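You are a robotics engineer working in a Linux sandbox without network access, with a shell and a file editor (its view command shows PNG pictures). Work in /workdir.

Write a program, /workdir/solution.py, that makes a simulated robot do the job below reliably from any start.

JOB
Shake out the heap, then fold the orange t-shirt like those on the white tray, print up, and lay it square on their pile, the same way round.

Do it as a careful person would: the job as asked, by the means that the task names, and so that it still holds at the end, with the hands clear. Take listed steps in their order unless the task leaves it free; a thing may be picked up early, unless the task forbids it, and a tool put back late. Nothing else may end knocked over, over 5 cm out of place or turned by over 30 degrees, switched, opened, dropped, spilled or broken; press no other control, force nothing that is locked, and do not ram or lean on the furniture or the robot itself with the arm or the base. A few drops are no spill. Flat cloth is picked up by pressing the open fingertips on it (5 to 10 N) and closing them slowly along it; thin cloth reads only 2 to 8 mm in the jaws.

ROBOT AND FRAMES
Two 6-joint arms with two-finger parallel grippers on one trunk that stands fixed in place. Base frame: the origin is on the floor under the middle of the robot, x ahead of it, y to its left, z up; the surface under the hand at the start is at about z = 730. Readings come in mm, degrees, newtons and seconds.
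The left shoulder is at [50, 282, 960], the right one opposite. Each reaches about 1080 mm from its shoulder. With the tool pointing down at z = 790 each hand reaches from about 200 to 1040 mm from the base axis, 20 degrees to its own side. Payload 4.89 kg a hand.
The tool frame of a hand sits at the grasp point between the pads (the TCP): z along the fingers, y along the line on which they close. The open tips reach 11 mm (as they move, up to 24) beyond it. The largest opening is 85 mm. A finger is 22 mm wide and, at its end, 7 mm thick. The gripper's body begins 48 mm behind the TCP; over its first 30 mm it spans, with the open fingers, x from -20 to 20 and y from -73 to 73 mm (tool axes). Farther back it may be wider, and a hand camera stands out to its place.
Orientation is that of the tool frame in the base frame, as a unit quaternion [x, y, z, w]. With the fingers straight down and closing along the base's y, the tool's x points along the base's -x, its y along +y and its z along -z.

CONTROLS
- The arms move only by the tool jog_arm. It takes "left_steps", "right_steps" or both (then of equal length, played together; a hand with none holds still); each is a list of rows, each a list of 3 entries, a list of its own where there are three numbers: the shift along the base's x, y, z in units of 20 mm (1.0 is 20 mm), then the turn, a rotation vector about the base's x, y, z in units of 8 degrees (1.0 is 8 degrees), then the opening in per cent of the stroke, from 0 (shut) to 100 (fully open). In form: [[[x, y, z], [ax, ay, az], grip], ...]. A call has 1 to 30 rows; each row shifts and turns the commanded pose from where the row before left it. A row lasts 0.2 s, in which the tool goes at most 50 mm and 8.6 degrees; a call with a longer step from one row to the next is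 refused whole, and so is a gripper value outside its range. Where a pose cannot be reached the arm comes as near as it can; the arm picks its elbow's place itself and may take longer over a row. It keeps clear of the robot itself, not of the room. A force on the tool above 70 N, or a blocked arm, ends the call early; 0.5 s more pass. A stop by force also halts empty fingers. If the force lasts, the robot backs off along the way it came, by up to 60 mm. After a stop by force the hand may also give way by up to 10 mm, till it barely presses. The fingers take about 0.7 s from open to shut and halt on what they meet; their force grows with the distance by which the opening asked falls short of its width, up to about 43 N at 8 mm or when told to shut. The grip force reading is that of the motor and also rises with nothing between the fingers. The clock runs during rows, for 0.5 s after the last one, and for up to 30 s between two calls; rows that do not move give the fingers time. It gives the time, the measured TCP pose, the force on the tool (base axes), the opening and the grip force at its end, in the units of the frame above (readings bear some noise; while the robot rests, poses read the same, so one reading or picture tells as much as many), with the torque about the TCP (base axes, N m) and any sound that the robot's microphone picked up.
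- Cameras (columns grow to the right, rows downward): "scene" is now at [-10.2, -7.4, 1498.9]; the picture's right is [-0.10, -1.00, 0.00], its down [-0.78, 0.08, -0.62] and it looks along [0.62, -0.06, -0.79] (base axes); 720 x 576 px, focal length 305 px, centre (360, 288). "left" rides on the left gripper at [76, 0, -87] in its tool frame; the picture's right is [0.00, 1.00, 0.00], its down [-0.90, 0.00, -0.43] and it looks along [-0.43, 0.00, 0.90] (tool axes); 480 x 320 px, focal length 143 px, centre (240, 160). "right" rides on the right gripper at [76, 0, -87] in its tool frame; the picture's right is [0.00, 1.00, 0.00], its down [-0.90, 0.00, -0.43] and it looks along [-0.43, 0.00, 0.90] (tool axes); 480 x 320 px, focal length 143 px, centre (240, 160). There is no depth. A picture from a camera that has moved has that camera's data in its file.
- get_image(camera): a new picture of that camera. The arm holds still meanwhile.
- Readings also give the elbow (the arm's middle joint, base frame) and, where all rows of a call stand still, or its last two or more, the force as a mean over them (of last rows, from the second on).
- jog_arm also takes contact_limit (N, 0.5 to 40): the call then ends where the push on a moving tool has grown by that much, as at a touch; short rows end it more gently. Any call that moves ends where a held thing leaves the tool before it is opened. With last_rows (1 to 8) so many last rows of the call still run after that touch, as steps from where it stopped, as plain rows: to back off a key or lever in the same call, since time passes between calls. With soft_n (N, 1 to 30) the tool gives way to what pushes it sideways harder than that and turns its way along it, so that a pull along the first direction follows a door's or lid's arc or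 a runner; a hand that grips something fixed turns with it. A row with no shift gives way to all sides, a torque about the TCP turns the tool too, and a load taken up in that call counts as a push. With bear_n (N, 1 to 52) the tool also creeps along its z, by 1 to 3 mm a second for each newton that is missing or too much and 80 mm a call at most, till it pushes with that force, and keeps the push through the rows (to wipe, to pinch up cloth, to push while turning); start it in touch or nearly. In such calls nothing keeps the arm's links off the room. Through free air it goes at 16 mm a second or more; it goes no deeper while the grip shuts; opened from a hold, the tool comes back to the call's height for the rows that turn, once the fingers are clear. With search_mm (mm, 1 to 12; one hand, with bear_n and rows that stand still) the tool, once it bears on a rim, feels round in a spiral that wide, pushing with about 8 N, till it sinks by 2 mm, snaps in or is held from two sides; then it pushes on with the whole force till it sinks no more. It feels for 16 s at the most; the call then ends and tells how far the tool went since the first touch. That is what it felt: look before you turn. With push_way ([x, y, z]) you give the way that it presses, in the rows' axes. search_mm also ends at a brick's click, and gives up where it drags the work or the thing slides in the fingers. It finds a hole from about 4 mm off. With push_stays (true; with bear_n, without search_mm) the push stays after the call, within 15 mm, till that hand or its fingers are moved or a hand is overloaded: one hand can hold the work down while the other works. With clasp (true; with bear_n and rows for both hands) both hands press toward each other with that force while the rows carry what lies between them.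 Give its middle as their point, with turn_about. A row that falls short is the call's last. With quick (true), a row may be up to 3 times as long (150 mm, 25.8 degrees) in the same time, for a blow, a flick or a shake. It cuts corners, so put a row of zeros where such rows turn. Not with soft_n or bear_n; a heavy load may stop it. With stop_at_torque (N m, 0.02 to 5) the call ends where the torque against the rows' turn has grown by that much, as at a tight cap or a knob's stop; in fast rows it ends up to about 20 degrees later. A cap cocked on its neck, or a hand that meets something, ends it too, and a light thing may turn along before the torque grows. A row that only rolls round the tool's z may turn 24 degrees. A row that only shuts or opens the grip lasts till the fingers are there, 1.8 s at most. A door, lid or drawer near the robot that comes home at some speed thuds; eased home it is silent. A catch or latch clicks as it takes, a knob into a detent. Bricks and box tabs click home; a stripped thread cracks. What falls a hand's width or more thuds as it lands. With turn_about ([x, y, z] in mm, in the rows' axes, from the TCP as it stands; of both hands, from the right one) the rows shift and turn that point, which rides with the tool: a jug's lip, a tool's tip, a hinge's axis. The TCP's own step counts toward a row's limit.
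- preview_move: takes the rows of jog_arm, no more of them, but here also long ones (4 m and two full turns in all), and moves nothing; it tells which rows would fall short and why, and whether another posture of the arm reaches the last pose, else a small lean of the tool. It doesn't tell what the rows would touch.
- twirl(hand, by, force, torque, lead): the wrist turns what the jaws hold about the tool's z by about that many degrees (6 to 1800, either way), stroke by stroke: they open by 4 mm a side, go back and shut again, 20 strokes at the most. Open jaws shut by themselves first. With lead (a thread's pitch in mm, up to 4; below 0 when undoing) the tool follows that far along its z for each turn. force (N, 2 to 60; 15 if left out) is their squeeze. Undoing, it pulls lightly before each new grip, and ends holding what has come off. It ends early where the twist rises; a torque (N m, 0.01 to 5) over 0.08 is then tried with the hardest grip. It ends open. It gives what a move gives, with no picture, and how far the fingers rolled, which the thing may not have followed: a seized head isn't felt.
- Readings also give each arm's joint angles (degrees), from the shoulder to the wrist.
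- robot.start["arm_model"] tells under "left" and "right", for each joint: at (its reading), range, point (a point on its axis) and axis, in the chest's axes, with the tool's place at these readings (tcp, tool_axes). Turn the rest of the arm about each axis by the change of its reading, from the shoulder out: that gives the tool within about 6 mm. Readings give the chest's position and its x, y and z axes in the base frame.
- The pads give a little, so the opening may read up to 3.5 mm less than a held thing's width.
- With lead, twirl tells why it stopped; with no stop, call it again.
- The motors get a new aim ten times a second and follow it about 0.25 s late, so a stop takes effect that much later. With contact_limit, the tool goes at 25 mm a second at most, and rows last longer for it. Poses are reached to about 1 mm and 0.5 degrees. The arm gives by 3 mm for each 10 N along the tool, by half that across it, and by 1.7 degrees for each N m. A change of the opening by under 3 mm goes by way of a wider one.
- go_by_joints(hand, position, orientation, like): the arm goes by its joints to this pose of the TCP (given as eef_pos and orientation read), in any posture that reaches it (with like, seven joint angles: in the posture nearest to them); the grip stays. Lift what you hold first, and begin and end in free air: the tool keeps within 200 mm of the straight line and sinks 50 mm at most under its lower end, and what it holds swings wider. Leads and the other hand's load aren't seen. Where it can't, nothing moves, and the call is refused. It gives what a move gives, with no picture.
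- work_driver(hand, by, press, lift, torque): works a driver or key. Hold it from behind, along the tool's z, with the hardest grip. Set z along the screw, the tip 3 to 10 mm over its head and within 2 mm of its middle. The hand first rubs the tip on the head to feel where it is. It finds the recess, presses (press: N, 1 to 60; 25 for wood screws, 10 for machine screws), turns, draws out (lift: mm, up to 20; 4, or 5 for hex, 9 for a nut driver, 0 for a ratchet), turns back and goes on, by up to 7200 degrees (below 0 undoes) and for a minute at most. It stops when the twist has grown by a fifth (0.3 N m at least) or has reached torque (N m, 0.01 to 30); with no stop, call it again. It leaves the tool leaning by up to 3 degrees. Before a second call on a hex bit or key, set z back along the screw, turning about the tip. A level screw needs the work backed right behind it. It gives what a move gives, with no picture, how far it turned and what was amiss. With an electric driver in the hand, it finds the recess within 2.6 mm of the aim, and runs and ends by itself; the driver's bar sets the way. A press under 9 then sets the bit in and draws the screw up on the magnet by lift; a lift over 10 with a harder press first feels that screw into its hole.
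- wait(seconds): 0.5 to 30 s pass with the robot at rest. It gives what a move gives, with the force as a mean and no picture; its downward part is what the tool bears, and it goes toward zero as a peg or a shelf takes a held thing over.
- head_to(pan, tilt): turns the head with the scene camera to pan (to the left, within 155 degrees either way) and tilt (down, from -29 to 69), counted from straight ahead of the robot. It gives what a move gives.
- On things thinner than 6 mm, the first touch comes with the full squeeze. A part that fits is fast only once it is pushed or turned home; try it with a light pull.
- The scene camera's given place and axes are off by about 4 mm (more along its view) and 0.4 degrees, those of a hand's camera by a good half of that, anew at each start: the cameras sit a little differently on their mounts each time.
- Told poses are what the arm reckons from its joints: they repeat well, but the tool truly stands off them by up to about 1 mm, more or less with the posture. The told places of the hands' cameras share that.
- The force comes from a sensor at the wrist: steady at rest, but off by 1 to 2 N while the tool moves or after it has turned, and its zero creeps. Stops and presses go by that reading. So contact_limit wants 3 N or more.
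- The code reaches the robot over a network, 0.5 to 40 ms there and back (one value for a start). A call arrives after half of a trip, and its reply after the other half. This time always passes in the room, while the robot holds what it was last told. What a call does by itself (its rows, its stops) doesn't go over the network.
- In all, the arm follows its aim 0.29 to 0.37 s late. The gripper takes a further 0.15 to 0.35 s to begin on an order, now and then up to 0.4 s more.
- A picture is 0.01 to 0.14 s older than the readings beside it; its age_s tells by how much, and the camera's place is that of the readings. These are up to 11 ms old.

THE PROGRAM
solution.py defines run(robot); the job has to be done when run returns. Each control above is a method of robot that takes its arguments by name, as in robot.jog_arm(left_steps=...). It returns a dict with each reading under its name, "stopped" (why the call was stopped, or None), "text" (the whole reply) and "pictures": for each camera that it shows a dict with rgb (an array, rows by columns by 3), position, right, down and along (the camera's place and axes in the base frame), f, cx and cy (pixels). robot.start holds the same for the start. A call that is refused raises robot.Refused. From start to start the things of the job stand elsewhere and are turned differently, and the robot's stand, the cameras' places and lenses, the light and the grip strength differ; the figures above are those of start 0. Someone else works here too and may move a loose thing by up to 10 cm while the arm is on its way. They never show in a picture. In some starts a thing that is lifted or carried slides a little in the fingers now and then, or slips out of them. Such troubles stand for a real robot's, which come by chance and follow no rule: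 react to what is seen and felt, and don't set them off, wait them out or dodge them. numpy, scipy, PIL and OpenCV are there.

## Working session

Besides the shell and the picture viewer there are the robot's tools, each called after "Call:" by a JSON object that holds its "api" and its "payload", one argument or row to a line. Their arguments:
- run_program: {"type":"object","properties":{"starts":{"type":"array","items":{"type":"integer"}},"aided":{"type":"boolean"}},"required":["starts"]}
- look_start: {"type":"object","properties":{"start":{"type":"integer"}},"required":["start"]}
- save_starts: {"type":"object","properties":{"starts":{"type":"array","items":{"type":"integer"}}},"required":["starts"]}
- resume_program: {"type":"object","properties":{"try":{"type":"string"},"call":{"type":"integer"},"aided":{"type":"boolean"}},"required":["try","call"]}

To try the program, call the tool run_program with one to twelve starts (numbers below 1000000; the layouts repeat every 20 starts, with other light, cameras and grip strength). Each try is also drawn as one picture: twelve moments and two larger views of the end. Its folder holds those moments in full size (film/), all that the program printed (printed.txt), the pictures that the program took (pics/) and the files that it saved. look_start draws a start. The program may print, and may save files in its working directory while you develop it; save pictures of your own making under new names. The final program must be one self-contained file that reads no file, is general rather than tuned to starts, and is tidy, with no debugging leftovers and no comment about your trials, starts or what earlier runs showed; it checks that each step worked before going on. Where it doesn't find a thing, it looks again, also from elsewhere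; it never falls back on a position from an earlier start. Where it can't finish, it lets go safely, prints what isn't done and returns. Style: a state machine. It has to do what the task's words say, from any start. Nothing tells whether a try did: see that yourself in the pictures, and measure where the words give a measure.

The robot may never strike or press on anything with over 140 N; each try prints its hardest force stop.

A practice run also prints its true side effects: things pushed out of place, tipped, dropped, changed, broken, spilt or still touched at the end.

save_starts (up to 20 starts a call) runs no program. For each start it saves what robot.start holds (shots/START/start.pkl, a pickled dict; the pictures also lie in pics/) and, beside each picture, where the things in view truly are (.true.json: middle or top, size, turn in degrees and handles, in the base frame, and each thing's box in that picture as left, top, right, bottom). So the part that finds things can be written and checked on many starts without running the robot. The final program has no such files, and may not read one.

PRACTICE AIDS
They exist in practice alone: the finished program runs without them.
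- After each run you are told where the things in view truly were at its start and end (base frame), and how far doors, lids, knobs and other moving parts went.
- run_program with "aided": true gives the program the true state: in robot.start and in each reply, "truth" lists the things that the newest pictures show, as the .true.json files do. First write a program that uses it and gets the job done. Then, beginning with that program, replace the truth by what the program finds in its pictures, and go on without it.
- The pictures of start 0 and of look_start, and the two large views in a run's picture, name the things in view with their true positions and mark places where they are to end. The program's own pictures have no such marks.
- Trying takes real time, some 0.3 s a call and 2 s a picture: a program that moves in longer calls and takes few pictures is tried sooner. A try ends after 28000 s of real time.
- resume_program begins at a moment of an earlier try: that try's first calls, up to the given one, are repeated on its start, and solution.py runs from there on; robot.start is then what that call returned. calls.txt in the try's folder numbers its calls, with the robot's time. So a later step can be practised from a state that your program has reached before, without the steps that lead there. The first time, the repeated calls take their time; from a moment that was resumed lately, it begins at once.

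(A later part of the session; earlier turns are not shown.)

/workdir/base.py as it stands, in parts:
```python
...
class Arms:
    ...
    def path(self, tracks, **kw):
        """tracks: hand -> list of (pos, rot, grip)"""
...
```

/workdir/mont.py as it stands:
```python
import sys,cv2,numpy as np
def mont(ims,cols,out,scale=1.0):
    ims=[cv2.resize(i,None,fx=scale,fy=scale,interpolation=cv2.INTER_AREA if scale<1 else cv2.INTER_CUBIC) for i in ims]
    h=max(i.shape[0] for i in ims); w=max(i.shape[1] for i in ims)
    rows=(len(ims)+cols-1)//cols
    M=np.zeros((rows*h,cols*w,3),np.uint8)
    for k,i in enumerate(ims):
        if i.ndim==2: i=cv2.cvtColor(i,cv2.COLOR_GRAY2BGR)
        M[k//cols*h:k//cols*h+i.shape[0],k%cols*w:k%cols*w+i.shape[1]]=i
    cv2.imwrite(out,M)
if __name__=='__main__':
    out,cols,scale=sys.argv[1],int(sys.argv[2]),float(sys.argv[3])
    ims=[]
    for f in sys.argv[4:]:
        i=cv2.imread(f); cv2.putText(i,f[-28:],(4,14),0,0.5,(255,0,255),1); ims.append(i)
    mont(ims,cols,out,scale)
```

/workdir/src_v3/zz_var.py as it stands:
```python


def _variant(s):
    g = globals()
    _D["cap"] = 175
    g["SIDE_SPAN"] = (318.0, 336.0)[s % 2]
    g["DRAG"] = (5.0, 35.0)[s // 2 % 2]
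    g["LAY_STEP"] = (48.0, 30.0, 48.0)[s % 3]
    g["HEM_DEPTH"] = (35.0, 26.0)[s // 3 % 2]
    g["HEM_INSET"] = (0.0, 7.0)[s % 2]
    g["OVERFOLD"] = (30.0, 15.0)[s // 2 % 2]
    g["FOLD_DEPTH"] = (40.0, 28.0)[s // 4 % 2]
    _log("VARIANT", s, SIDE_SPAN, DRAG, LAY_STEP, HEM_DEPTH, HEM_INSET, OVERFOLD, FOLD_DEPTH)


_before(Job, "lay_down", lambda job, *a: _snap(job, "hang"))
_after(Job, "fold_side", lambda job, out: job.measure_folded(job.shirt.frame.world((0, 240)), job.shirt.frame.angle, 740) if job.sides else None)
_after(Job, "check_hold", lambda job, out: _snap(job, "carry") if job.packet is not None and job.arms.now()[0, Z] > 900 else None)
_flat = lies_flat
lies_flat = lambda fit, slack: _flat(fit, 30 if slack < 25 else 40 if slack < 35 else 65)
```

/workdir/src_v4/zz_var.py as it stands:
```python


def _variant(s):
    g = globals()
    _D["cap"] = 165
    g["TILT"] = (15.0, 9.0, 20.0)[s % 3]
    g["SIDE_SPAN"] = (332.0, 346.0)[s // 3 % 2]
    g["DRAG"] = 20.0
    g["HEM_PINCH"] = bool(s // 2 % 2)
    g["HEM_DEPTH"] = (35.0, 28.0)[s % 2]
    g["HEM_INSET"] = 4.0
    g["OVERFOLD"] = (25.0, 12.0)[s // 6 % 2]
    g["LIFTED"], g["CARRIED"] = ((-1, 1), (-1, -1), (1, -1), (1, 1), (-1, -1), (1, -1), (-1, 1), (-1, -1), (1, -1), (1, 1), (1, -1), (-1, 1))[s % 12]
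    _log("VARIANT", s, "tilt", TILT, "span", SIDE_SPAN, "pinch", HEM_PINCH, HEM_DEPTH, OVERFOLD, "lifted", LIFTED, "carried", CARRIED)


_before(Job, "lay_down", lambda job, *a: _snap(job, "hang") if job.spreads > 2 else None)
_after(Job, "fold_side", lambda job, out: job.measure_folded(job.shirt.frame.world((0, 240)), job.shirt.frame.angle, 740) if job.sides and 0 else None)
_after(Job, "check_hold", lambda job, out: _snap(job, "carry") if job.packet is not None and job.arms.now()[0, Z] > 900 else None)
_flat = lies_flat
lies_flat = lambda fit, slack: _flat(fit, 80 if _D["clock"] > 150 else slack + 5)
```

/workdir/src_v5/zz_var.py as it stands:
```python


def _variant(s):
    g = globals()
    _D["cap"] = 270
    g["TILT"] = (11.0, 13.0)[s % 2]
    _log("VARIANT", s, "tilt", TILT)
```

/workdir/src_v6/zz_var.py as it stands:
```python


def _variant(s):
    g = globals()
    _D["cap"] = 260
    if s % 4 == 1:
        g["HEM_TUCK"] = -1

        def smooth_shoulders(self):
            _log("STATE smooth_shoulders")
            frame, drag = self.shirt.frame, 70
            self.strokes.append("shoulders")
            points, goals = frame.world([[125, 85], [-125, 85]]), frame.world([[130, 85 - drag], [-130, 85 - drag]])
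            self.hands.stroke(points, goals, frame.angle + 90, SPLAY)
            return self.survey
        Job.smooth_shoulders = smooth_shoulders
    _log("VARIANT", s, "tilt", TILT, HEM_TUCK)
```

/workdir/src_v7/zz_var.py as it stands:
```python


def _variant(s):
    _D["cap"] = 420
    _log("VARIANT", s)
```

Call:
{"api": "run_program", "payload": {
  "starts": [60,61,62,63,64,65,66,67,56,69,58,55],
  "aided": true
}}

```text
start 60: the program ran to its end; ended at 558 s after 293 calls; force stops 0; side effects: none; picture: runs/022_start60/film.png
truly, at the start (base frame, mm): orange club t-shirt middle [556.0, 0.0, 765.0], its own corners (two of the hem, then the upper outer ends) [[637.0, -5.0, 732.0], [561.0, -23.0, 731.0], [539.0, 98.0, 731.0], [617.0, -73.0, 733.0]], the middle of its top edge [465.0, 53.0, 731.0], 17% lying open; folded orange t-shirt middle [419.0, -359.0, 786.0], turned -120.0 degrees; folded orange t-shirt middle [418.0, -362.0, 765.0], turned -118.0 degrees; folded orange t-shirt middle [426.0, -360.0, 744.0], turned -121.0 degrees; white shirt tray middle [422.0, -364.0, 735.0], turned -120.0 degrees
truly, at the end (base frame, mm): orange club t-shirt middle [405.0, -356.0, 808.0], its own corners (two of the hem, then the upper outer ends) [[512.0, -360.0, 806.0], [467.0, -447.0, 808.0], [413.0, -406.0, 804.0], [428.0, -393.0, 822.0]], the middle of its top edge [518.0, -409.0, 798.0], 29% lying open; folded orange t-shirt middle [422.0, -360.0, 786.0], turned -120.0 degrees; folded orange t-shirt middle [421.0, -363.0, 765.0], turned -118.0 degrees; folded orange t-shirt middle [429.0, -361.0, 744.0], turned -121.0 degrees; white shirt tray middle [424.0, -365.0, 735.0], turned -120.0 degrees
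Done: the shirt is folded and lies square on the pile.

start 61: the program ran to its end; ended at 509 s after 265 calls; force stops 0; side effects: none; picture: runs/022_start61/film.png
truly, at the start (base frame, mm): orange club t-shirt middle [556.0, 0.0, 765.0], its own corners (two of the hem, then the upper outer ends) [[637.0, -5.0, 732.0], [561.0, -23.0, 731.0], [539.0, 98.0, 731.0], [617.0, -73.0, 733.0]], the middle of its top edge [465.0, 53.0, 731.0], 17% lying open; gray shirt tote middle [794.0, -455.0, 772.0], turned 70.0 degrees; folded orange t-shirt middle [359.0, -380.0, 786.0], turned -89.0 degrees; folded orange t-shirt middle [365.0, -385.0, 765.0], turned -88.0 degrees; folded orange t-shirt middle [367.0, -381.0, 744.0], turned -91.0 degrees; white shirt tray middle [364.0, -383.0, 735.0], turned -90.0 degrees
truly, at the end (base frame, mm): orange club t-shirt middle [351.0, -390.0, 809.0], its own corners (two of the hem, then the upper outer ends) [[444.0, -356.0, 805.0], [436.0, -441.0, 809.0], [376.0, -446.0, 805.0], [366.0, -344.0, 805.0]], the middle of its top edge [481.0, -388.0, 794.0], 28% lying open; folded orange t-shirt middle [359.0, -380.0, 786.0], turned -89.0 degrees; folded orange t-shirt middle [365.0, -385.0, 765.0], turned -88.0 degrees; folded orange t-shirt middle [367.0, -381.0, 744.0], turned -91.0 degrees; white shirt tray middle [364.0, -383.0, 735.0], turned -90.0 degrees
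Done: the shirt is folded and lies square on the pile.

start 62: the program ran to its end; ended at 626 s after 340 calls; force stops 0; side effects: none; picture: runs/022_start62/film.png
truly, at the start (base frame, mm): orange club t-shirt middle [656.0, 0.0, 765.0], its own corners (two of the hem, then the upper outer ends) [[737.0, -5.0, 732.0], [661.0, -23.0, 731.0], [639.0, 98.0, 731.0], [717.0, -73.0, 733.0]], the middle of its top edge [565.0, 53.0, 731.0], 17% lying open; folded orange t-shirt middle [517.0, -320.0, 786.0], turned -114.0 degrees; folded orange t-shirt middle [516.0, -327.0, 765.0], turned -112.0 degrees; folded orange t-shirt middle [524.0, -322.0, 744.0], turned -115.0 degrees; white shirt tray middle [520.0, -325.0, 735.0], turned -114.0 degrees
truly, at the end (base frame, mm): orange club t-shirt middle [509.0, -312.0, 809.0], its own corners (two of the hem, then the upper outer ends) [[617.0, -281.0, 808.0], [565.0, -393.0, 810.0], [514.0, -344.0, 801.0], [543.0, -338.0, 824.0]], the middle of its top edge [628.0, -356.0, 798.0], 30% lying open; folded orange t-shirt middle [517.0, -320.0, 786.0], turned -114.0 degrees; folded orange t-shirt middle [516.0, -327.0, 765.0], turned -112.0 degrees; folded orange t-shirt middle [524.0, -322.0, 744.0], turned -115.0 degrees; white shirt tray middle [520.0, -325.0, 735.0], turned -114.0 degrees
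Done: the shirt is folded and lies square on the pile.

start 63: the program ran to its end; ended at 605 s after 316 calls; force stops 0; side effects: none; picture: runs/022_start63/film.png
truly, at the start (base frame, mm): orange club t-shirt middle [556.0, -50.0, 765.0], its own corners (two of the hem, then the upper outer ends) [[637.0, -54.0, 732.0], [561.0, -73.0, 731.0], [539.0, 48.0, 731.0], [617.0, -123.0, 733.0]], the middle of its top edge [465.0, 3.0, 731.0], 17% lying open; folded orange t-shirt middle [404.0, -320.0, 786.0], turned -75.0 degrees; folded orange t-shirt middle [410.0, -321.0, 765.0], turned -73.0 degrees; folded orange t-shirt middle [414.0, -313.0, 744.0], turned -76.0 degrees; white shirt tray middle [409.0, -322.0, 735.0], turned -75.0 degrees; gray shirt tote middle [831.0, -477.0, 772.0], turned 96.0 degrees
truly, at the end (base frame, mm): orange club t-shirt middle [396.0, -325.0, 809.0], its own corners (two of the hem, then the upper outer ends) [[468.0, -262.0, 807.0], [504.0, -350.0, 803.0], [458.0, -367.0, 806.0], [393.0, -260.0, 810.0]], the middle of its top edge [513.0, -286.0, 798.0], 28% lying open; folded orange t-shirt middle [409.0, -319.0, 786.0], turned -74.0 degrees; folded orange t-shirt middle [415.0, -321.0, 765.0], turned -73.0 degrees; folded orange t-shirt middle [419.0, -312.0, 744.0], turned -76.0 degrees; white shirt tray middle [413.0, -321.0, 735.0], turned -75.0 degrees
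Done: the shirt is folded and lies square on the pile.

start 64: the program ran to its end; ended at 616 s after 330 calls; force stops 0; side effects: none; picture: runs/022_start64/film.png
truly, at the start (base frame, mm): orange club t-shirt middle [574.0, 20.0, 765.0], its own corners (two of the hem, then the upper outer ends) [[493.0, 25.0, 732.0], [569.0, 43.0, 731.0], [591.0, -78.0, 731.0], [513.0, 93.0, 733.0]], the middle of its top edge [665.0, -33.0, 731.0], 17% lying open; folded orange t-shirt middle [421.0, -310.0, 786.0], turned -71.0 degrees; folded orange t-shirt middle [427.0, -314.0, 765.0], turned -70.0 degrees; folded orange t-shirt middle [431.0, -304.0, 744.0], turned -73.0 degrees; white shirt tray middle [426.0, -311.0, 735.0], turned -71.0 degrees
truly, at the end (base frame, mm): orange club t-shirt middle [415.0, -316.0, 808.0], its own corners (two of the hem, then the upper outer ends) [[468.0, -240.0, 804.0], [522.0, -350.0, 803.0], [451.0, -299.0, 806.0], [440.0, -254.0, 813.0]], the middle of its top edge [537.0, -275.0, 796.0], 31% lying open; folded orange t-shirt middle [421.0, -310.0, 786.0], turned -71.0 degrees; folded orange t-shirt middle [427.0, -314.0, 765.0], turned -70.0 degrees; folded orange t-shirt middle [431.0, -304.0, 744.0], turned -73.0 degrees; white shirt tray middle [426.0, -311.0, 735.0], turned -71.0 degrees
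stack: test slip
Done: the shirt is folded and lies square on the pile.

start 65: the program ran to its end; ended at 529 s after 279 calls; force stops 1, the hardest at 70 N; side effects: none; picture: runs/022_start65/film.png
truly, at the start (base frame, mm): orange club t-shirt middle [574.0, 20.0, 765.0], its own corners (two of the hem, then the upper outer ends) [[493.0, 25.0, 732.0], [569.0, 43.0, 731.0], [591.0, -78.0, 731.0], [513.0, 93.0, 733.0]], the middle of its top edge [665.0, -33.0, 731.0], 17% lying open; folded orange t-shirt middle [376.0, -357.0, 786.0], turned -100.0 degrees; folded orange t-shirt middle [377.0, -371.0, 765.0], turned -99.0 degrees; gray shirt tote middle [833.0, -499.0, 772.0], turned 85.0 degrees; folded orange t-shirt middle [384.0, -367.0, 744.0], turned -102.0 degrees; white shirt tray middle [380.0, -361.0, 735.0], turned -100.0 degrees
truly, at the end (base frame, mm): orange club t-shirt middle [360.0, -358.0, 808.0], its own corners (two of the hem, then the upper outer ends) [[456.0, -299.0, 811.0], [428.0, -415.0, 806.0], [394.0, -397.0, 801.0], [399.0, -391.0, 815.0]], the middle of its top edge [488.0, -376.0, 800.0], 30% lying open; folded orange t-shirt middle [379.0, -358.0, 786.0], turned -100.0 degrees; folded orange t-shirt middle [380.0, -372.0, 765.0], turned -99.0 degrees; folded orange t-shirt middle [387.0, -368.0, 744.0], turned -102.0 degrees; white shirt tray middle [383.0, -362.0, 735.0], turned -100.0 degrees
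shake_out: a move was stopped: stopped in row 8 (right hand): the force on the tool passed its limit at 70 N (the readings are from after the stop); the commanded pose is now the measured one
Done: the shirt is folded and lies square on the pile.

start 66: the program ran to its end; ended at 553 s after 293 calls; force stops 0; side effects: none; picture: runs/022_start66/film.png
truly, at the start (base frame, mm): orange club t-shirt middle [574.0, 20.0, 765.0], its own corners (two of the hem, then the upper outer ends) [[493.0, 25.0, 732.0], [569.0, 43.0, 731.0], [591.0, -78.0, 731.0], [513.0, 93.0, 733.0]], the middle of its top edge [665.0, -33.0, 731.0], 17% lying open; folded orange t-shirt middle [378.0, -304.0, 786.0], turned -82.0 degrees; folded orange t-shirt middle [385.0, -305.0, 765.0], turned -81.0 degrees; folded orange t-shirt middle [390.0, -299.0, 744.0], turned -84.0 degrees; white shirt tray middle [383.0, -307.0, 735.0], turned -83.0 degrees
truly, at the end (base frame, mm): orange club t-shirt middle [366.0, -306.0, 809.0], its own corners (two of the hem, then the upper outer ends) [[442.0, -259.0, 816.0], [449.0, -361.0, 812.0], [409.0, -346.0, 801.0], [403.0, -302.0, 801.0]], the middle of its top edge [490.0, -277.0, 800.0], 30% lying open; folded orange t-shirt middle [382.0, -304.0, 786.0], turned -82.0 degrees; folded orange t-shirt middle [388.0, -305.0, 765.0], turned -81.0 degrees; folded orange t-shirt middle [393.0, -298.0, 744.0], turned -84.0 degrees; white shirt tray middle [387.0, -307.0, 735.0], turned -82.0 degrees
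Done: the shirt is folded and lies square on the pile.

start 67: the program ran to its end; ended at 590 s after 315 calls; force stops 0; side effects: none; picture: runs/022_start67/film.png
truly, at the start (base frame, mm): orange club t-shirt middle [674.0, -80.0, 765.0], its own corners (two of the hem, then the upper outer ends) [[593.0, -75.0, 732.0], [669.0, -57.0, 731.0], [691.0, -178.0, 731.0], [613.0, -7.0, 733.0]], the middle of its top edge [765.0, -133.0, 731.0], 17% lying open; folded orange t-shirt middle [490.0, -389.0, 786.0], turned -70.0 degrees; folded orange t-shirt middle [496.0, -394.0, 765.0], turned -69.0 degrees; folded orange t-shirt middle [500.0, -384.0, 744.0], turned -71.0 degrees; white shirt tray middle [495.0, -390.0, 735.0], turned -70.0 degrees; gray shirt tote middle [883.0, -556.0, 772.0], turned 76.0 degrees
truly, at the end (base frame, mm): orange club t-shirt middle [483.0, -388.0, 808.0], its own corners (two of the hem, then the upper outer ends) [[572.0, -309.0, 807.0], [582.0, -384.0, 805.0], [533.0, -419.0, 805.0], [479.0, -381.0, 801.0]], the middle of its top edge [596.0, -341.0, 798.0], 30% lying open; folded orange t-shirt middle [490.0, -389.0, 786.0], turned -70.0 degrees; folded orange t-shirt middle [496.0, -394.0, 765.0], turned -69.0 degrees; folded orange t-shirt middle [500.0, -384.0, 744.0], turned -71.0 degrees; white shirt tray middle [495.0, -390.0, 735.0], turned -70.0 degrees
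Done: the shirt is folded and lies square on the pile.

start 56: the program ran to its end; ended at 541 s after 294 calls; force stops 0; side effects: none; picture: runs/022_start56/film.png
truly, at the start (base frame, mm): orange club t-shirt middle [574.0, 20.0, 765.0], its own corners (two of the hem, then the upper outer ends) [[493.0, 25.0, 732.0], [569.0, 43.0, 731.0], [591.0, -78.0, 731.0], [513.0, 93.0, 733.0]], the middle of its top edge [665.0, -33.0, 731.0], 17% lying open; folded orange t-shirt middle [404.0, -380.0, 786.0], turned -111.0 degrees; folded orange t-shirt middle [403.0, -389.0, 765.0], turned -110.0 degrees; folded orange t-shirt middle [411.0, -383.0, 744.0], turned -112.0 degrees; white shirt tray middle [407.0, -384.0, 735.0], turned -111.0 degrees; gray shirt tote middle [803.0, -422.0, 772.0], turned 95.0 degrees
truly, at the end (base frame, mm): orange club t-shirt middle [403.0, -385.0, 809.0], its own corners (two of the hem, then the upper outer ends) [[514.0, -381.0, 804.0], [466.0, -495.0, 803.0], [394.0, -456.0, 814.0], [425.0, -351.0, 803.0]], the middle of its top edge [521.0, -415.0, 792.0], 29% lying open; folded orange t-shirt middle [403.0, -380.0, 786.0], turned -111.0 degrees; folded orange t-shirt middle [403.0, -389.0, 765.0], turned -110.0 degrees; folded orange t-shirt middle [411.0, -383.0, 744.0], turned -112.0 degrees; white shirt tray middle [407.0, -384.0, 735.0], turned -111.0 degrees
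Done: the shirt is folded and lies square on the pile.

start 69: the program ran to its end; ended at 627 s after 331 calls; force stops 0; side effects: none; picture: runs/022_start69/film.png
truly, at the start (base frame, mm): orange club t-shirt middle [574.0, 20.0, 765.0], its own corners (two of the hem, then the upper outer ends) [[493.0, 25.0, 732.0], [569.0, 43.0, 731.0], [591.0, -78.0, 731.0], [513.0, 93.0, 733.0]], the middle of its top edge [665.0, -33.0, 731.0], 17% lying open; folded orange t-shirt middle [372.0, -366.0, 786.0], turned -84.0 degrees; folded orange t-shirt middle [378.0, -367.0, 765.0], turned -82.0 degrees; folded orange t-shirt middle [384.0, -362.0, 744.0], turned -85.0 degrees; white shirt tray middle [377.0, -369.0, 735.0], turned -84.0 degrees; gray shirt tote middle [822.0, -393.0, 772.0], turned 98.0 degrees
truly, at the end (base frame, mm): orange club t-shirt middle [367.0, -372.0, 809.0], its own corners (two of the hem, then the upper outer ends) [[450.0, -301.0, 804.0], [440.0, -401.0, 814.0], [404.0, -408.0, 804.0], [416.0, -381.0, 801.0]], the middle of its top edge [494.0, -357.0, 794.0], 29% lying open; folded orange t-shirt middle [372.0, -366.0, 786.0], turned -84.0 degrees; folded orange t-shirt middle [379.0, -367.0, 765.0], turned -82.0 degrees; folded orange t-shirt middle [384.0, -362.0, 744.0], turned -85.0 degrees; white shirt tray middle [377.0, -369.0, 735.0], turned -84.0 degrees
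Done: the shirt is folded and lies square on the pile.

start 58: the program ran to its end; ended at 618 s after 333 calls; force stops 0; side effects: none; picture: runs/022_start58/film.png
truly, at the start (base frame, mm): orange club t-shirt middle [556.0, 0.0, 765.0], its own corners (two of the hem, then the upper outer ends) [[637.0, -4.0, 732.0], [561.0, -23.0, 731.0], [539.0, 98.0, 731.0], [617.0, -73.0, 733.0]], the middle of its top edge [465.0, 53.0, 731.0], 17% lying open; folded orange t-shirt middle [413.0, -262.0, 786.0], turned -107.0 degrees; folded orange t-shirt middle [413.0, -274.0, 765.0], turned -106.0 degrees; folded orange t-shirt middle [421.0, -268.0, 744.0], turned -108.0 degrees; white shirt tray middle [417.0, -266.0, 735.0], turned -107.0 degrees; gray shirt tote middle [796.0, -465.0, 772.0], turned 103.0 degrees
truly, at the end (base frame, mm): orange club t-shirt middle [399.0, -269.0, 808.0], its own corners (two of the hem, then the upper outer ends) [[513.0, -225.0, 804.0], [477.0, -331.0, 807.0], [413.0, -337.0, 812.0], [431.0, -298.0, 812.0]], the middle of its top edge [518.0, -309.0, 799.0], 30% lying open; folded orange t-shirt middle [413.0, -262.0, 786.0], turned -107.0 degrees; folded orange t-shirt middle [413.0, -274.0, 765.0], turned -106.0 degrees; folded orange t-shirt middle [421.0, -268.0, 744.0], turned -108.0 degrees; white shirt tray middle [417.0, -266.0, 735.0], turned -107.0 degrees
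stack: test slip
Done: the shirt is folded and lies square on the pile.

start 55: the program ran to its end; ended at 500 s after 267 calls; force stops 0; side effects: none; picture: runs/022_start55/film.png
truly, at the start (base frame, mm): orange club t-shirt middle [674.0, 20.0, 765.0], its own corners (two of the hem, then the upper outer ends) [[593.0, 25.0, 732.0], [669.0, 43.0, 731.0], [691.0, -78.0, 731.0], [613.0, 93.0, 733.0]], the middle of its top edge [765.0, -33.0, 731.0], 17% lying open; folded orange t-shirt middle [524.0, -366.0, 786.0], turned -83.0 degrees; folded orange t-shirt middle [531.0, -367.0, 765.0], turned -81.0 degrees; folded orange t-shirt middle [536.0, -361.0, 744.0], turned -84.0 degrees; white shirt tray middle [529.0, -369.0, 735.0], turned -83.0 degrees; gray shirt tote middle [902.0, -437.0, 772.0], turned 96.0 degrees
truly, at the end (base frame, mm): orange club t-shirt middle [512.0, -367.0, 810.0], its own corners (two of the hem, then the upper outer ends) [[600.0, -302.0, 809.0], [586.0, -426.0, 805.0], [556.0, -400.0, 802.0], [523.0, -315.0, 813.0]], the middle of its top edge [636.0, -328.0, 798.0], 31% lying open; folded orange t-shirt middle [524.0, -366.0, 786.0], turned -83.0 degrees; folded orange t-shirt middle [531.0, -367.0, 765.0], turned -81.0 degrees; folded orange t-shirt middle [536.0, -361.0, 744.0], turned -84.0 degrees; white shirt tray middle [529.0, -369.0, 735.0], turned -83.0 degrees
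Done: the shirt is folded and lies square on the pile.
```

```bash
cd /workdir; grep -n -B14 -A8 "PRINT shake_out: a move" runs/022_start65/log.txt | grep -v "  pic" | cut -c14-235; for s in 60 61 62 63 64 65 66 67 56 69 58 55; do grep -E "CHECK" runs/022_start$s/log.txt | cut -c23-230 | sed 's/in fit.*//'; done; python3 - <<'EOF'
import glob,cv2,sys,re
sys.path.insert(0,'/workdir')
from mont import mont
key=lambda f:int(re.findall(r'/d(\d+)_',f)[0])
ims=[cv2.imread(f) for s in (60,61,62,63,64,65,66,67,56,69,58,55) for f in sorted(glob.glob(f'/workdir/runs/022_start{s}/d*_final.png'),key=key)]
mont(ims,6,'/workdir/v/a.png',0.7)
EOF
```

```text
=13.8 #12 CORNERS [[473.3, 90.1], [666.0, -45.3]] [[-7.4, -1.8], [6.0, -3.0]]
=15.4 #13   jog 4 {}  ([485.4, 71.8, 780.8], 42.0, [0.3, 0.6, 1.2]) ([653.2, -32.4, 780.1], 42.5, [-0.7, -2.3, 0.1]) 
=16.5 #14   jog 2 {}  ([485.6, 72.1, 758.2], 42.0, [-0.6, 1.4, 7.4]) ([653.5, -32.2, 757.7], 42.5, [-0.9, -2.0, 2.1]) 
=17.4 #15   jog 1 {}  ([485.6, 72.1, 758.3], 42.0, [-0.8, 1.1, 6.9]) ([653.4, -31.7, 756.5], 42.5, [-1.2, -2.6, 5.7]) 
=25.8 #16   jog 7 {}  ([485.5, 72.3, 767.0], 6.4, [-0.1, 0.3, 0.5]) ([653.4, -32.5, 764.7], 5.9, [-1.1, -2.5, 0.1]) 
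=29.5 #17   jog 14 {}  ([500.1, 241.6, 1298.5], 6.4, [-0.2, 0.6, 1.4]) ([499.4, 58.7, 1297.9], 3.3, [-0.5, -1.8, 0.1]) 
=30.4 #18   jog 1 {}  ([499.7, 251.7, 1296.9], 6.4, [0.3, 0.5, 1.6]) ([500.0, 48.0, 1298.0], 3.3, [-0.3, -1.7, -0.7]) 
=31.3 #19   jog 1 {}  ([500.3, 263.4, 1298.6], 6.4, [0.1, 0.2, 1.5]) ([500.4, 35.7, 1297.8], 3.3, [-0.8, -1.4, -0.5]) 
=32.2 #20   jog 1 {}  ([499.7, 274.5, 1298.2], 6.4, [0.1, -0.3, 1.4]) ([500.2, 26.8, 1298.2], 3.3, [-0.1, -1.1, -0.9]) 
=33.0 #21   jog 1 {}  ([500.7, 279.8, 1297.5], 6.4, [0.3, -0.7, 1.6]) ([499.5, 19.8, 1297.6], 3.3, [-0.8, 0.3, -0.5]) 
=35.1 #22   jog 6 {'quick': True}  ([499.8, 278.8, 1297.9], 6.4, [0.5, 0.2, 1.3]) ([501.1, 21.0, 1298.2], 3.3, [-0.5, -1.0, -0.5]) 
=35.1 #22 STRETCH 258
=37.2 #23   jog 12 {} stopped in row 8 (right hand): the force on the tool passed its limit at 70 N (the readings are from after the stop); the commanded pose is now the measured one ([754.8, 223.3, 1296.8], 6.4, [0.1, 0.6
=37.2 #23 PRINT shake_out: a move was stopped: stopped in row 8 (right hand): the force on the tool passed its limit at 70 N (the readings are from after the stop); the commanded pose is now the measured one
=37.2 #23 STATE recover
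=38.1 #25   jog 1 {}  ([754.4, 223.1, 1296.7], 6.4, [0.1, 0.2, 1.7]) ([704.6, -34.1, 1296.7], 3.3, [-1.4, -1.4, 0.3]) 
=40.5 #26   jog 8 {}  ([835.8, 279.6, 1219.0], 5.9, [0.3, 0.7, 1.3]) ([829.6, 16.0, 1216.7], 2.9, [-0.6, -0.9, 0.3]) 
=44.4 #27   jog 16 {}  ([375.5, 278.8, 767.3], 5.9, [0.5, -0.6, 3.6]) ([375.7, 21.2, 767.9], 2.9, [1.4, -0.9, 5.0]) 
=48.0 #28   jog 6 {}  ([339.8, 278.9, 899.9], 40.0, [-0.5, 0.6, 1.4]) ([340.5, 20.6, 900.2], 39.6, [-0.8, -2.5, -0.7]) 
=48.0 #28 STATE survey
=50.7 #29   jog 10 {}  ([520.6, 430.5, 1133.7], 85.1, [-0.5, 0.9, 1.7]) ([520.1, -330.3, 1132.7], 85.1, [-1.0, -1.5, -0.2]) 
CHECK 60 unfold dz 30 logo [-0.3, -20.0] over [0.8, 5.4] [8.5, 19.3] out 7 TRUE ([[102.2, 125.0], [111.3, -107.9], [-96.1, -108.5], [-100.4, 120.6]], [1.3, -113.2], 836.0)
CHECK 60 finish dz 30 logo [-1.4, -14.2] over [9.3, 1.7] [6.9, 18.3] out 8 TRUE ([[97.8, 117.2], [102.9, -106.6], [-107.9, -102.9], [-106.4, 118.2]], [-7.5, -110.5], 831.0)
CHECK 61 finish dz 34 logo [5.9, -26.9] over [-5.8, 3.4] [7.9, 10.6] out 5 TRUE ([[104.3, 116.4], [98.8, -110.5], [-94.2, -113.1], [-96.7, 116.9]], [3.8, -119.3], 834.0)
CHECK 62 finish dz 32 logo [-4.7, -20.3] over [19.0, 6.1] [-3.1, 16.7] out 10 TRUE ([[102.7, 119.2], [94.2, -115.0], [-119.2, -101.4], [-96.6, 127.7]], [-9.7, -115.5], 832.0)
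CHECK 63 unfold dz 30 logo [8.1, -32.9] over [-1.0, 7.3] [16.8, 15.8] out 7 TRUE ([[-98.5, 114.5], [105.3, 112.4], [121.6, -109.2], [-90.5, -107.3]], [12.5, -123.6], 835.0)
CHECK 63 finish dz 31 logo [0.4, -24.8] over [3.7, 7.0] [7.4, 14.1] out 4 TRUE ([[-104.1, 116.0], [98.9, 116.8], [114.2, -105.0], [-90.3, -104.2]], [-4.4, -114.8], 835.0)
CHECK 64 finish dz 34 logo [5.4, -32.7] over [2.1, 10.7] [8.8, 18.2] out 7 TRUE ([[-102.2, 123.0], [104.6, 124.3], [110.8, -106.2], [-97.9, -108.1]], [3.4, -116.7], 832.0)
CHECK 65 unfold dz 33 logo [-4.4, -25.0] over [3.6, 5.4] [3.1, 17.8] out 3 TRUE ([[95.5, 120.8], [102.9, -106.0], [-97.4, -106.9], [-110.9, 113.9]], [-9.5, -115.4], 829.0)
CHECK 65 finish dz 30 logo [0.0, -26.4] over [6.2, 6.4] [3.3, 20.5] out 4 TRUE ([[103.1, 123.5], [100.7, -106.6], [-104.2, -99.6], [-104.2, 128.9]], [-5.2, -114.2], 830.0)
CHECK 66 unfold dz 29 logo [-7.0, -26.7] over [11.2, 5.2] [6.9, 17.4] out 8 TRUE ([[-110.2, 116.6], [106.6, 111.1], [100.3, -107.8], [-107.6, -101.0]], [-8.9, -113.7], 832.0)
CHECK 66 finish dz 33 logo [-10.7, -26.5] over [8.4, 5.9] [5.0, 17.0] out 7 TRUE ([[-101.0, 122.9], [102.1, 121.5], [101.7, -103.6], [-107.2, -104.0]], [-14.7, -115.5], 831.0)
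CHECK 67 finish dz 30 logo [-1.5, -18.9] over [15.3, 10.5] [5.1, 11.0] out 7 TRUE ([[-101.5, 115.4], [106.8, 110.7], [106.3, -112.0], [-117.3, -91.6]], [-6.3, -112.7], 829.0)
CHECK 56 finish dz 28 logo [-7.8, -26.0] over [5.2, 11.9] [7.0, 5.5] out 5 TRUE ([[102.2, 107.0], [103.3, -120.8], [-111.1, -105.6], [-103.8, 107.4]], [-11.9, -120.4], 829.0)
CHECK 69 unfold dz 29 logo [2.9, -24.6] over [11.1, 4.9] [12.0, 13.5] out 9 TRUE ([[-103.3, 116.8], [101.0, 117.4], [110.6, -104.0], [-99.8, -104.2]], [0.3, -116.8], 830.0)
CHECK 69 finish dz 35 logo [1.5, -37.5] over [2.7, 6.5] [4.0, 12.6] out 6 TRUE ([[-104.0, 113.7], [102.2, 115.5], [102.6, -113.0], [-97.1, -119.0]], [2.9, -121.5], 832.0)
CHECK 58 finish dz 30 logo [6.8, -20.3] over [1.9, 3.2] [17.6, 16.7] out 7 TRUE ([[104.2, 118.0], [118.7, -103.4], [-84.1, -115.4], [-98.9, 118.7]], [10.1, -115.5], 830.0)
CHECK 55 finish dz 32 logo [-17.7, -29.7] over [14.4, 8.9] [5.7, 15.8] out 8 TRUE ([[-114.9, 122.1], [102.4, 119.8], [92.3, -99.7], [-116.6, -100.2]], [-25.2, -111.8], 835.0)
```

View /workdir/v/a.png

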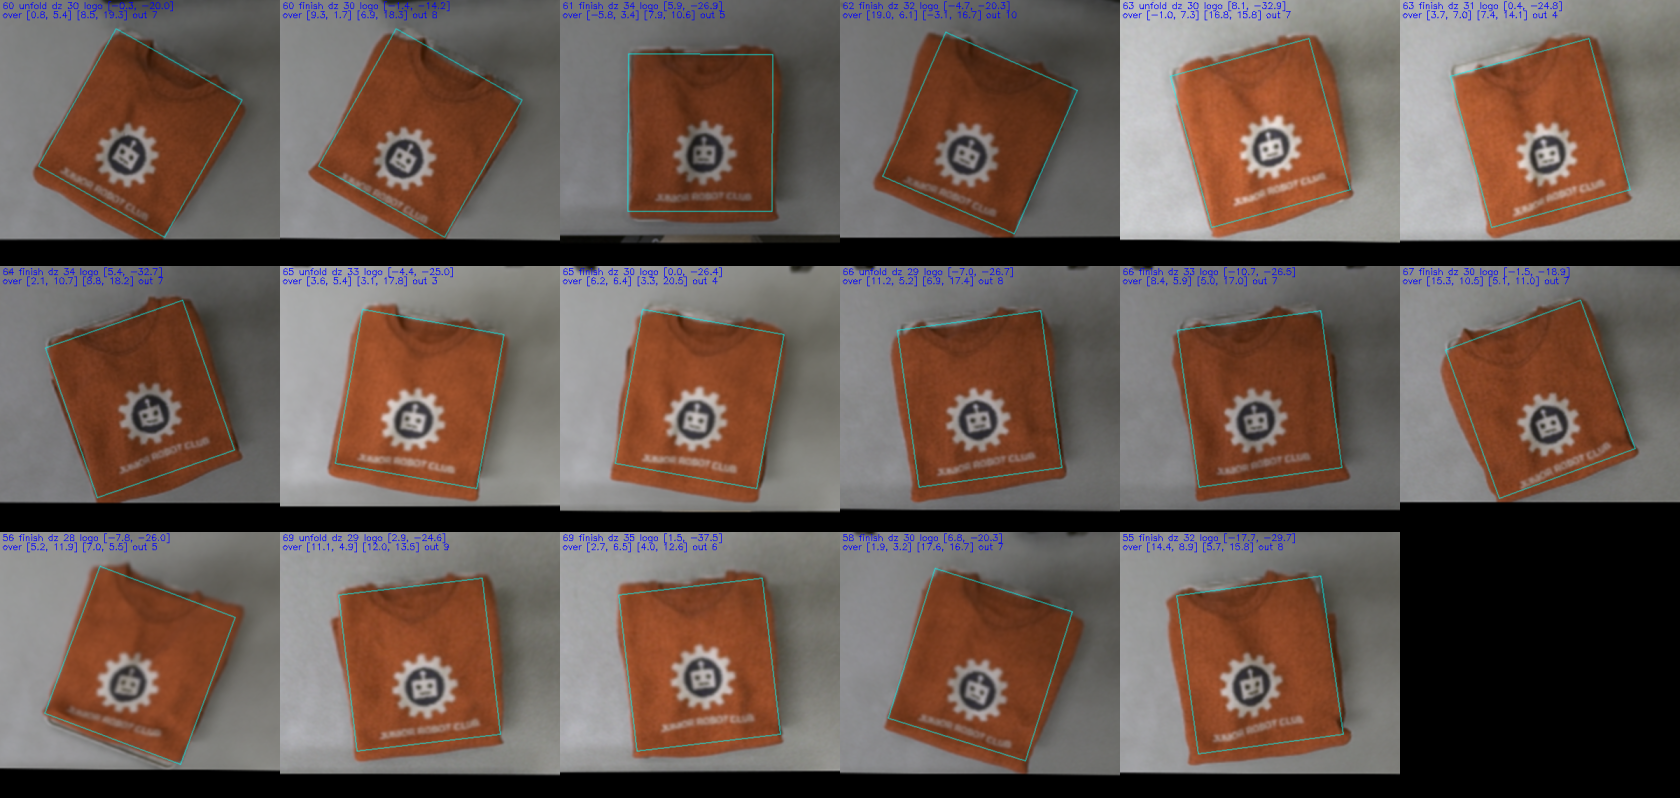

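```bash
cd /workdir && ls && cat build.sh && wc -l src/* && cat src/zz_var.py
```

```text
__pycache__
base.py
build.sh
coll.py
cz.py
exp.py
ids.py
kin.py
mock.py
mock0.py
mont.py
mz.py
off.py
ortho.py
pics
pv.py
runs
shots
solution.py
src
src_v3
src_v4
src_v5
src_v6
src_v7
start0
sv.py
t1.py
t10.py
t11.py
t2.py
t3.py
t4.py
t5.py
t6.py
t7.py
t8.py
t9.py
v
xp
xp.sh
#!/bin/sh
cd /workdir
if [ "$1" = final ]; then cat src/[a-f]_*.py > solution.py; else cat src/[a-f]_*.py src/z_dbg.py src/zz_var.py > solution.py; fi
python3 -m py_compile solution.py && wc -l solution.py
   49 src/a_head.py
  197 src/b_vision.py
   65 src/c_things.py
  268 src/d_arms.py
  218 src/e_plan.py
  285 src/f_job.py
  184 src/z_dbg.py
   33 src/zz_var.py
 1299 total


def _variant(s):
    _D["cap"] = 560
    mode = ["pile", "packet", "strip", "pile", "slip", "pile"][s % 6]
    _log("VARIANT", s, mode)
    once = [True]

    def veto(cls, name):
        inner = getattr(cls, name)

        def outer(self, *a):
            out = inner(self, *a)
            _log("GATE", name, out)
            return out and not (once and once.pop())
        setattr(cls, name, outer)
    if mode == "pile":
        veto(Box, "covers")
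    if mode == "packet":
        veto(Box, "is_like")
    if mode == "strip":
        def spoil(job, box, z, turn):
            if not turn and once and once.pop():
                box.fill = 0.5
        _after(Job, "folded_box", spoil)
    if mode == "slip":
        def slip(place):
            if once and once.pop():
                hands = place.arms
                hands.move(shifted(hands.now(), grip=[40, 0]))
                hands.move(shifted(hands.now(), grip=[40, 0]))
                raise Setback("test slip")
        _before(Workplace, "pile_shift", slip)
```

```bash
cd /workdir && cat src/a_head.py src/b_vision.py
```

```text
"""Shake out a heaped t-shirt, fold it like those on the pile and lay it on top of them.

Lengths are in mm and angles in degrees, in the robot's base frame.  On the shirt, u runs across
from the centre line and v runs from the top of the collar toward the hem.
"""
import itertools
import math

import cv2
import numpy as np
from scipy.ndimage import gaussian_filter1d
from scipy.spatial import cKDTree
from scipy.spatial.transform import Rotation

HANDS = ("left", "right")
TABLE_Z = 730.0


def unit(angle):
    return np.array([math.cos(math.radians(angle)), math.sin(math.radians(angle))])


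def heading(vector):
    return math.degrees(math.atan2(vector[1], vector[0]))


def wrap(angle, middle=0.0):
    return (angle - middle + 180.0) % 360.0 - 180.0 + middle


def length(vector):
    return np.linalg.norm(vector, axis=-1)


class Frame:
    """A place and direction on the table: v runs along `angle`, u a quarter turn left of it."""

    def __init__(self, origin, angle):
        self.origin, self.angle = np.asarray(origin, float), angle
        self.across, self.along = unit(angle + 90), unit(angle)
        self.axes = np.stack([self.across, self.along])

    def world(self, uv):
        return self.origin + np.asarray(uv, float) @ self.axes

    def local(self, xy):
        return (np.asarray(xy, float) - self.origin) @ self.axes.T


# ---------------------------------------------------------------------------------- pictures

CELL = 2.0
MAP_ORIGIN = np.array([100.0, -800.0])
MAP_XY = MAP_ORIGIN + CELL * np.stack(np.indices((550, 800)), -1)


def to_cell(xy):
    """Map coordinates (column, row) of points on the table."""
    return ((np.asarray(xy, float) - MAP_ORIGIN) / CELL)[..., ::-1]


def map_value(layer, xy):
    column, row = np.moveaxis(np.round(to_cell(xy)).astype(int), -1, 0)
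    return layer[np.clip(row, 0, layer.shape[0] - 1), np.clip(column, 0, layer.shape[1] - 1)]


def map_polygon(points):
    layer = np.zeros(MAP_XY.shape[:2], np.uint8)
    cv2.fillPoly(layer, [np.round(to_cell(points) * 8).astype(np.int32)], 1, shift=3)
    return layer > 0


def grown(mask, by):
    """The mask widened by so many mm, or narrowed if that is negative."""
    size = 2 * round(abs(by) / CELL) + 1
    disc = cv2.getStructuringElement(cv2.MORPH_ELLIPSE, (size, size))
    return (cv2.dilate if by > 0 else cv2.erode)(mask.astype(np.uint8), disc) > 0


def depth_within(mask):
    """How many mm each cell lies inside the mask; negative outside it."""
    inside, outside = (cv2.distanceTransform(part.astype(np.uint8), cv2.DIST_L2, 5) for part in (mask, ~mask))
    return (inside - outside) * CELL


def project(picture, points):
    """Pixels (column, row) of points in the base frame."""
    ray = np.asarray(points, float) - picture["position"]
    depth = np.maximum(ray @ picture["along"], 1.0)
    column = picture["cx"] + picture["f"] * (ray @ picture["right"]) / depth
    row = picture["cy"] + picture["f"] * (ray @ picture["down"]) / depth
    return np.stack([column, row], -1) - 0.5


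def resample(polygon, step=4.0):
    """Evenly spaced points round a closed polygon, anticlockwise, with their outward normals."""
    if cv2.contourArea(polygon.astype(np.float32), True) < 0:
        polygon = polygon[::-1]
    ring = np.vstack([polygon, polygon[:1]])
    run = np.r_[0, np.cumsum(length(np.diff(ring, axis=0)))]
    at = np.linspace(0, run[-1], max(12, round(run[-1] / step)), endpoint=False)
    points = np.stack([np.interp(at, run, ring[:, k]) for k in (0, 1)], 1)
    tangent = np.roll(points, -2, 0) - np.roll(points, 2, 0)
    tangent /= np.maximum(length(tangent), 1e-6)[:, None]
    return points, tangent[:, ::-1] * [1, -1]


class Patch:
    """A connected piece of orange cloth on a map, with the print that shows on it."""

    def __init__(self, contour, orange):
        self.mask = cv2.drawContours(np.zeros(orange.shape, np.uint8), [contour], 0, 1, -1) > 0
        outline = MAP_ORIGIN + CELL * contour[:, 0, ::-1].astype(float)
        self.outline, self.normals = resample(gaussian_filter1d(outline, 1.5, axis=0, mode="wrap"))
        self.outline += self.normals * CELL / 2
        self.area = self.mask.sum() * CELL ** 2
        self.centre = MAP_XY[self.mask].mean(0)
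        self.middle = (self.outline.min(0) + self.outline.max(0)) / 2
        self.logo = None
        count, _, stats, centres = cv2.connectedComponentsWithStats((self.mask & ~orange).astype(np.uint8))
        if count > 1:
            biggest = 1 + np.argmax(stats[1:, cv2.CC_STAT_AREA])
            if stats[biggest, cv2.CC_STAT_AREA] * CELL ** 2 > 1800:
                self.logo = MAP_ORIGIN + CELL * centres[biggest, ::-1]


def balanced(rgb, clear):
    """The colours without the camera's cast, taking the pale surroundings for grey."""
    colours = rgb[clear > 0]
    grey = np.median(colours[colours[:, 2] >= np.percentile(colours[:, 2], 60)], 0) + 1
    return rgb * grey.mean() / grey


class View:
    """A picture laid out as a map on a level plane."""

    def __init__(self, picture, z=TABLE_Z + 4):
        pixels = project(picture, np.dstack([MAP_XY, np.full(MAP_XY.shape[:2], z)])).astype(np.float32)
        rgb = cv2.GaussianBlur(picture["rgb"].astype(np.float32), (0, 0), 0.5)
        clear = picture.get("clear", np.ones(rgb.shape[:2], np.uint8))
        self.rgb = cv2.remap(balanced(rgb, clear), pixels, None, cv2.INTER_LINEAR)
        self.seen = cv2.remap(clear, pixels, None, cv2.INTER_NEAREST) > 0
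        red, green = self.rgb[..., 0], self.rgb[..., 1]
        self.orange = self.seen & (red - green > 0.175 * (red + green) + 3)

    def patches(self, within, least_area=6000):
        """The pieces of orange cloth inside a region, largest first."""
        orange = self.orange & within
        closed = grown(grown(orange, 2), -2).astype(np.uint8)
        contours, _ = cv2.findContours(closed, cv2.RETR_EXTERNAL, cv2.CHAIN_APPROX_NONE)
        found = [Patch(c, orange) for c in contours if cv2.contourArea(c) * CELL ** 2 > least_area]
        return sorted(found, key=lambda patch: -patch.area)


# --------------------------------------------------------------------------- the shirt's shape

HALF_SHAPE = {"neck": (52, 0), "shoulder": (150, 46), "sleeve": (262, 140), "cuff": (206, 214),
              "armpit": (170, 203), "hem": (173, 478)}
SHIRT_HALF_WIDTH, SHIRT_LENGTH = HALF_SHAPE["hem"]
HALF_OUTLINE = np.array(list(HALF_SHAPE.values()), float)
SHAPE = np.vstack([HALF_OUTLINE, HALF_OUTLINE[::-1] * [-1, 1], [[0, 14]]])
SHAPE_POINTS, SHAPE_NORMALS = resample(SHAPE, 8.0)
PARTS = {name: ((abs(SHAPE_POINTS) >= low) & (abs(SHAPE_POINTS) <= high)).all(1) for name, low, high in [
    ("collar", (0, 0), (110, 50)), ("sleeve", (200, 50), (300, 220)), ("flank", (160, 250), (200, 420)),
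    ("corner", (135, 440), (200, 500)), ("hem", (0, 460), (110, 500))]}
FLAT_GAPS = {"collar": 20, "sleeve": 40, "flank": 14, "corner": 26, "hem": 14}


class ShirtFit:
    """The flat shirt's outline, laid where it best follows the outline of a patch."""

    def __init__(self, patch):
        self.patch, self.tree = patch, cKDTree(patch.outline)
        self.frame = max(map(self.settle, self.proposals()), key=self.merit)
        flat = map_polygon(self.frame.world(SHAPE))
        self.overlap = (flat & patch.mask).sum() / (flat | patch.mask).sum()
        self.gaps = -map_value(depth_within(patch.mask), self.frame.world(SHAPE_POINTS))

    def gap(self, part, side=0):
        """The most by which the cloth's edge lies off the flat outline in a part, on one side or on both."""
        return abs(self.gaps[PARTS[part] & (side * SHAPE_POINTS[:, 0] >= 0)]).max()

    def proposals(self, count=10):
        """The places on which most pairs of like-facing outline points agree."""
        points, normals = self.patch.outline[::2], self.patch.normals[::2]
        peaks = []
        for angle in range(0, 360, 4):
            axes = Frame((0, 0), angle).axes
            i, j = np.nonzero(normals @ (SHAPE_NORMALS @ axes).T > 0.96)
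            middle = np.array([0, SHIRT_LENGTH / 2])
            bins = (points[i] - (SHAPE_POINTS[j] - middle) @ axes - self.patch.centre) / 6 + 60
            bins = bins[((bins >= 0) & (bins < 120)).all(1)].astype(int)
            votes = np.bincount(bins[:, 0] * 120 + bins[:, 1], minlength=120 * 120).reshape(120, 120)
            votes = cv2.GaussianBlur(votes.astype(np.float32), (0, 0), 1.2)
            peak = np.array(np.unravel_index(votes.argmax(), votes.shape))
            peaks.append((votes.max(), Frame(self.patch.centre + (peak - 59.5) * 6 - middle @ axes, angle)))
        tops = [peak for k, peak in enumerate(peaks) if peak[0] >= max(peaks[k - 1][0], peaks[(k + 1) % len(peaks)][0])]
        return [frame for _, frame in sorted(tops, key=lambda peak: -peak[0])[:count]]

    def pairs(self, frame, within):
        gap, nearest = self.tree.query(frame.world(SHAPE_POINTS))
        alike = ((SHAPE_NORMALS @ frame.axes) * self.patch.normals[nearest]).sum(1) > 0.7
        return (gap < within) & alike, nearest

    def settle(self, frame):
        for within in (25, 20, 15, 12, 10, 10):
            good, nearest = self.pairs(frame, within)
            if good.sum() < 8:
                break
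            points, normals = frame.world(SHAPE_POINTS[good]), self.patch.normals[nearest[good]]
            pivot = points.mean(0)
            arm = (points - pivot) / 200
            rows = np.c_[normals, arm[:, 0] * normals[:, 1] - arm[:, 1] * normals[:, 0]]
            gaps = ((self.patch.outline[nearest[good]] - points) * normals).sum(1)
            step = np.linalg.solve(rows.T @ rows + 0.3 * np.eye(3), rows.T @ gaps)
            turned = Frame(pivot + step[:2], frame.angle + math.degrees(step[2] / 200))
            frame = Frame(turned.world(Frame(pivot, frame.angle).local(frame.origin)), turned.angle)
        return frame

    def merit(self, frame):
        outside = self.patch.mask & ~map_polygon(frame.world(SHAPE))
        return self.pairs(frame, 10.0)[0].sum() * 8.0 - outside.sum() * CELL ** 2 / 80

    def lies_flat(self, leeway):
        return all(self.gap(part) < leeway * most for part, most in FLAT_GAPS.items())

    def corner(self, name, side):
        """Where the tip of a sleeve or a corner of the hem lies, and the way from it into the cloth."""
        way, narrow = ((side, 0), 0.003) if name == "sleeve" else (unit(90 - 45 * side), 0.006)
        way = way @ self.frame.axes
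        expected = self.frame.world(np.multiply(HALF_SHAPE[name], (side, 1)))
        aside, out = Frame(expected, heading(way)).local(self.patch.outline).T
        return self.patch.outline[np.argmax(out - narrow * aside ** 2)], -way


def tips_of(patch, span=9):
    """The pointed places of a patch's outline: position, inward direction and angle."""
    points = patch.outline
    ahead, behind = np.roll(points, -span, 0) - points, np.roll(points, span, 0) - points
    cross = ahead[:, 0] * behind[:, 1] - ahead[:, 1] * behind[:, 0]
    angle = np.degrees(np.arctan2(cross, (ahead * behind).sum(1))) % 360
    sharpest = np.min([np.roll(angle, k) for k in range(-span, span + 1)], 0)
    inward = (ahead + behind) / np.maximum(length(ahead + behind), 1e-6)[:, None]
    return [(points[k], inward[k], angle[k]) for k in np.nonzero((angle == sharpest) & (angle < 145))[0]]
```

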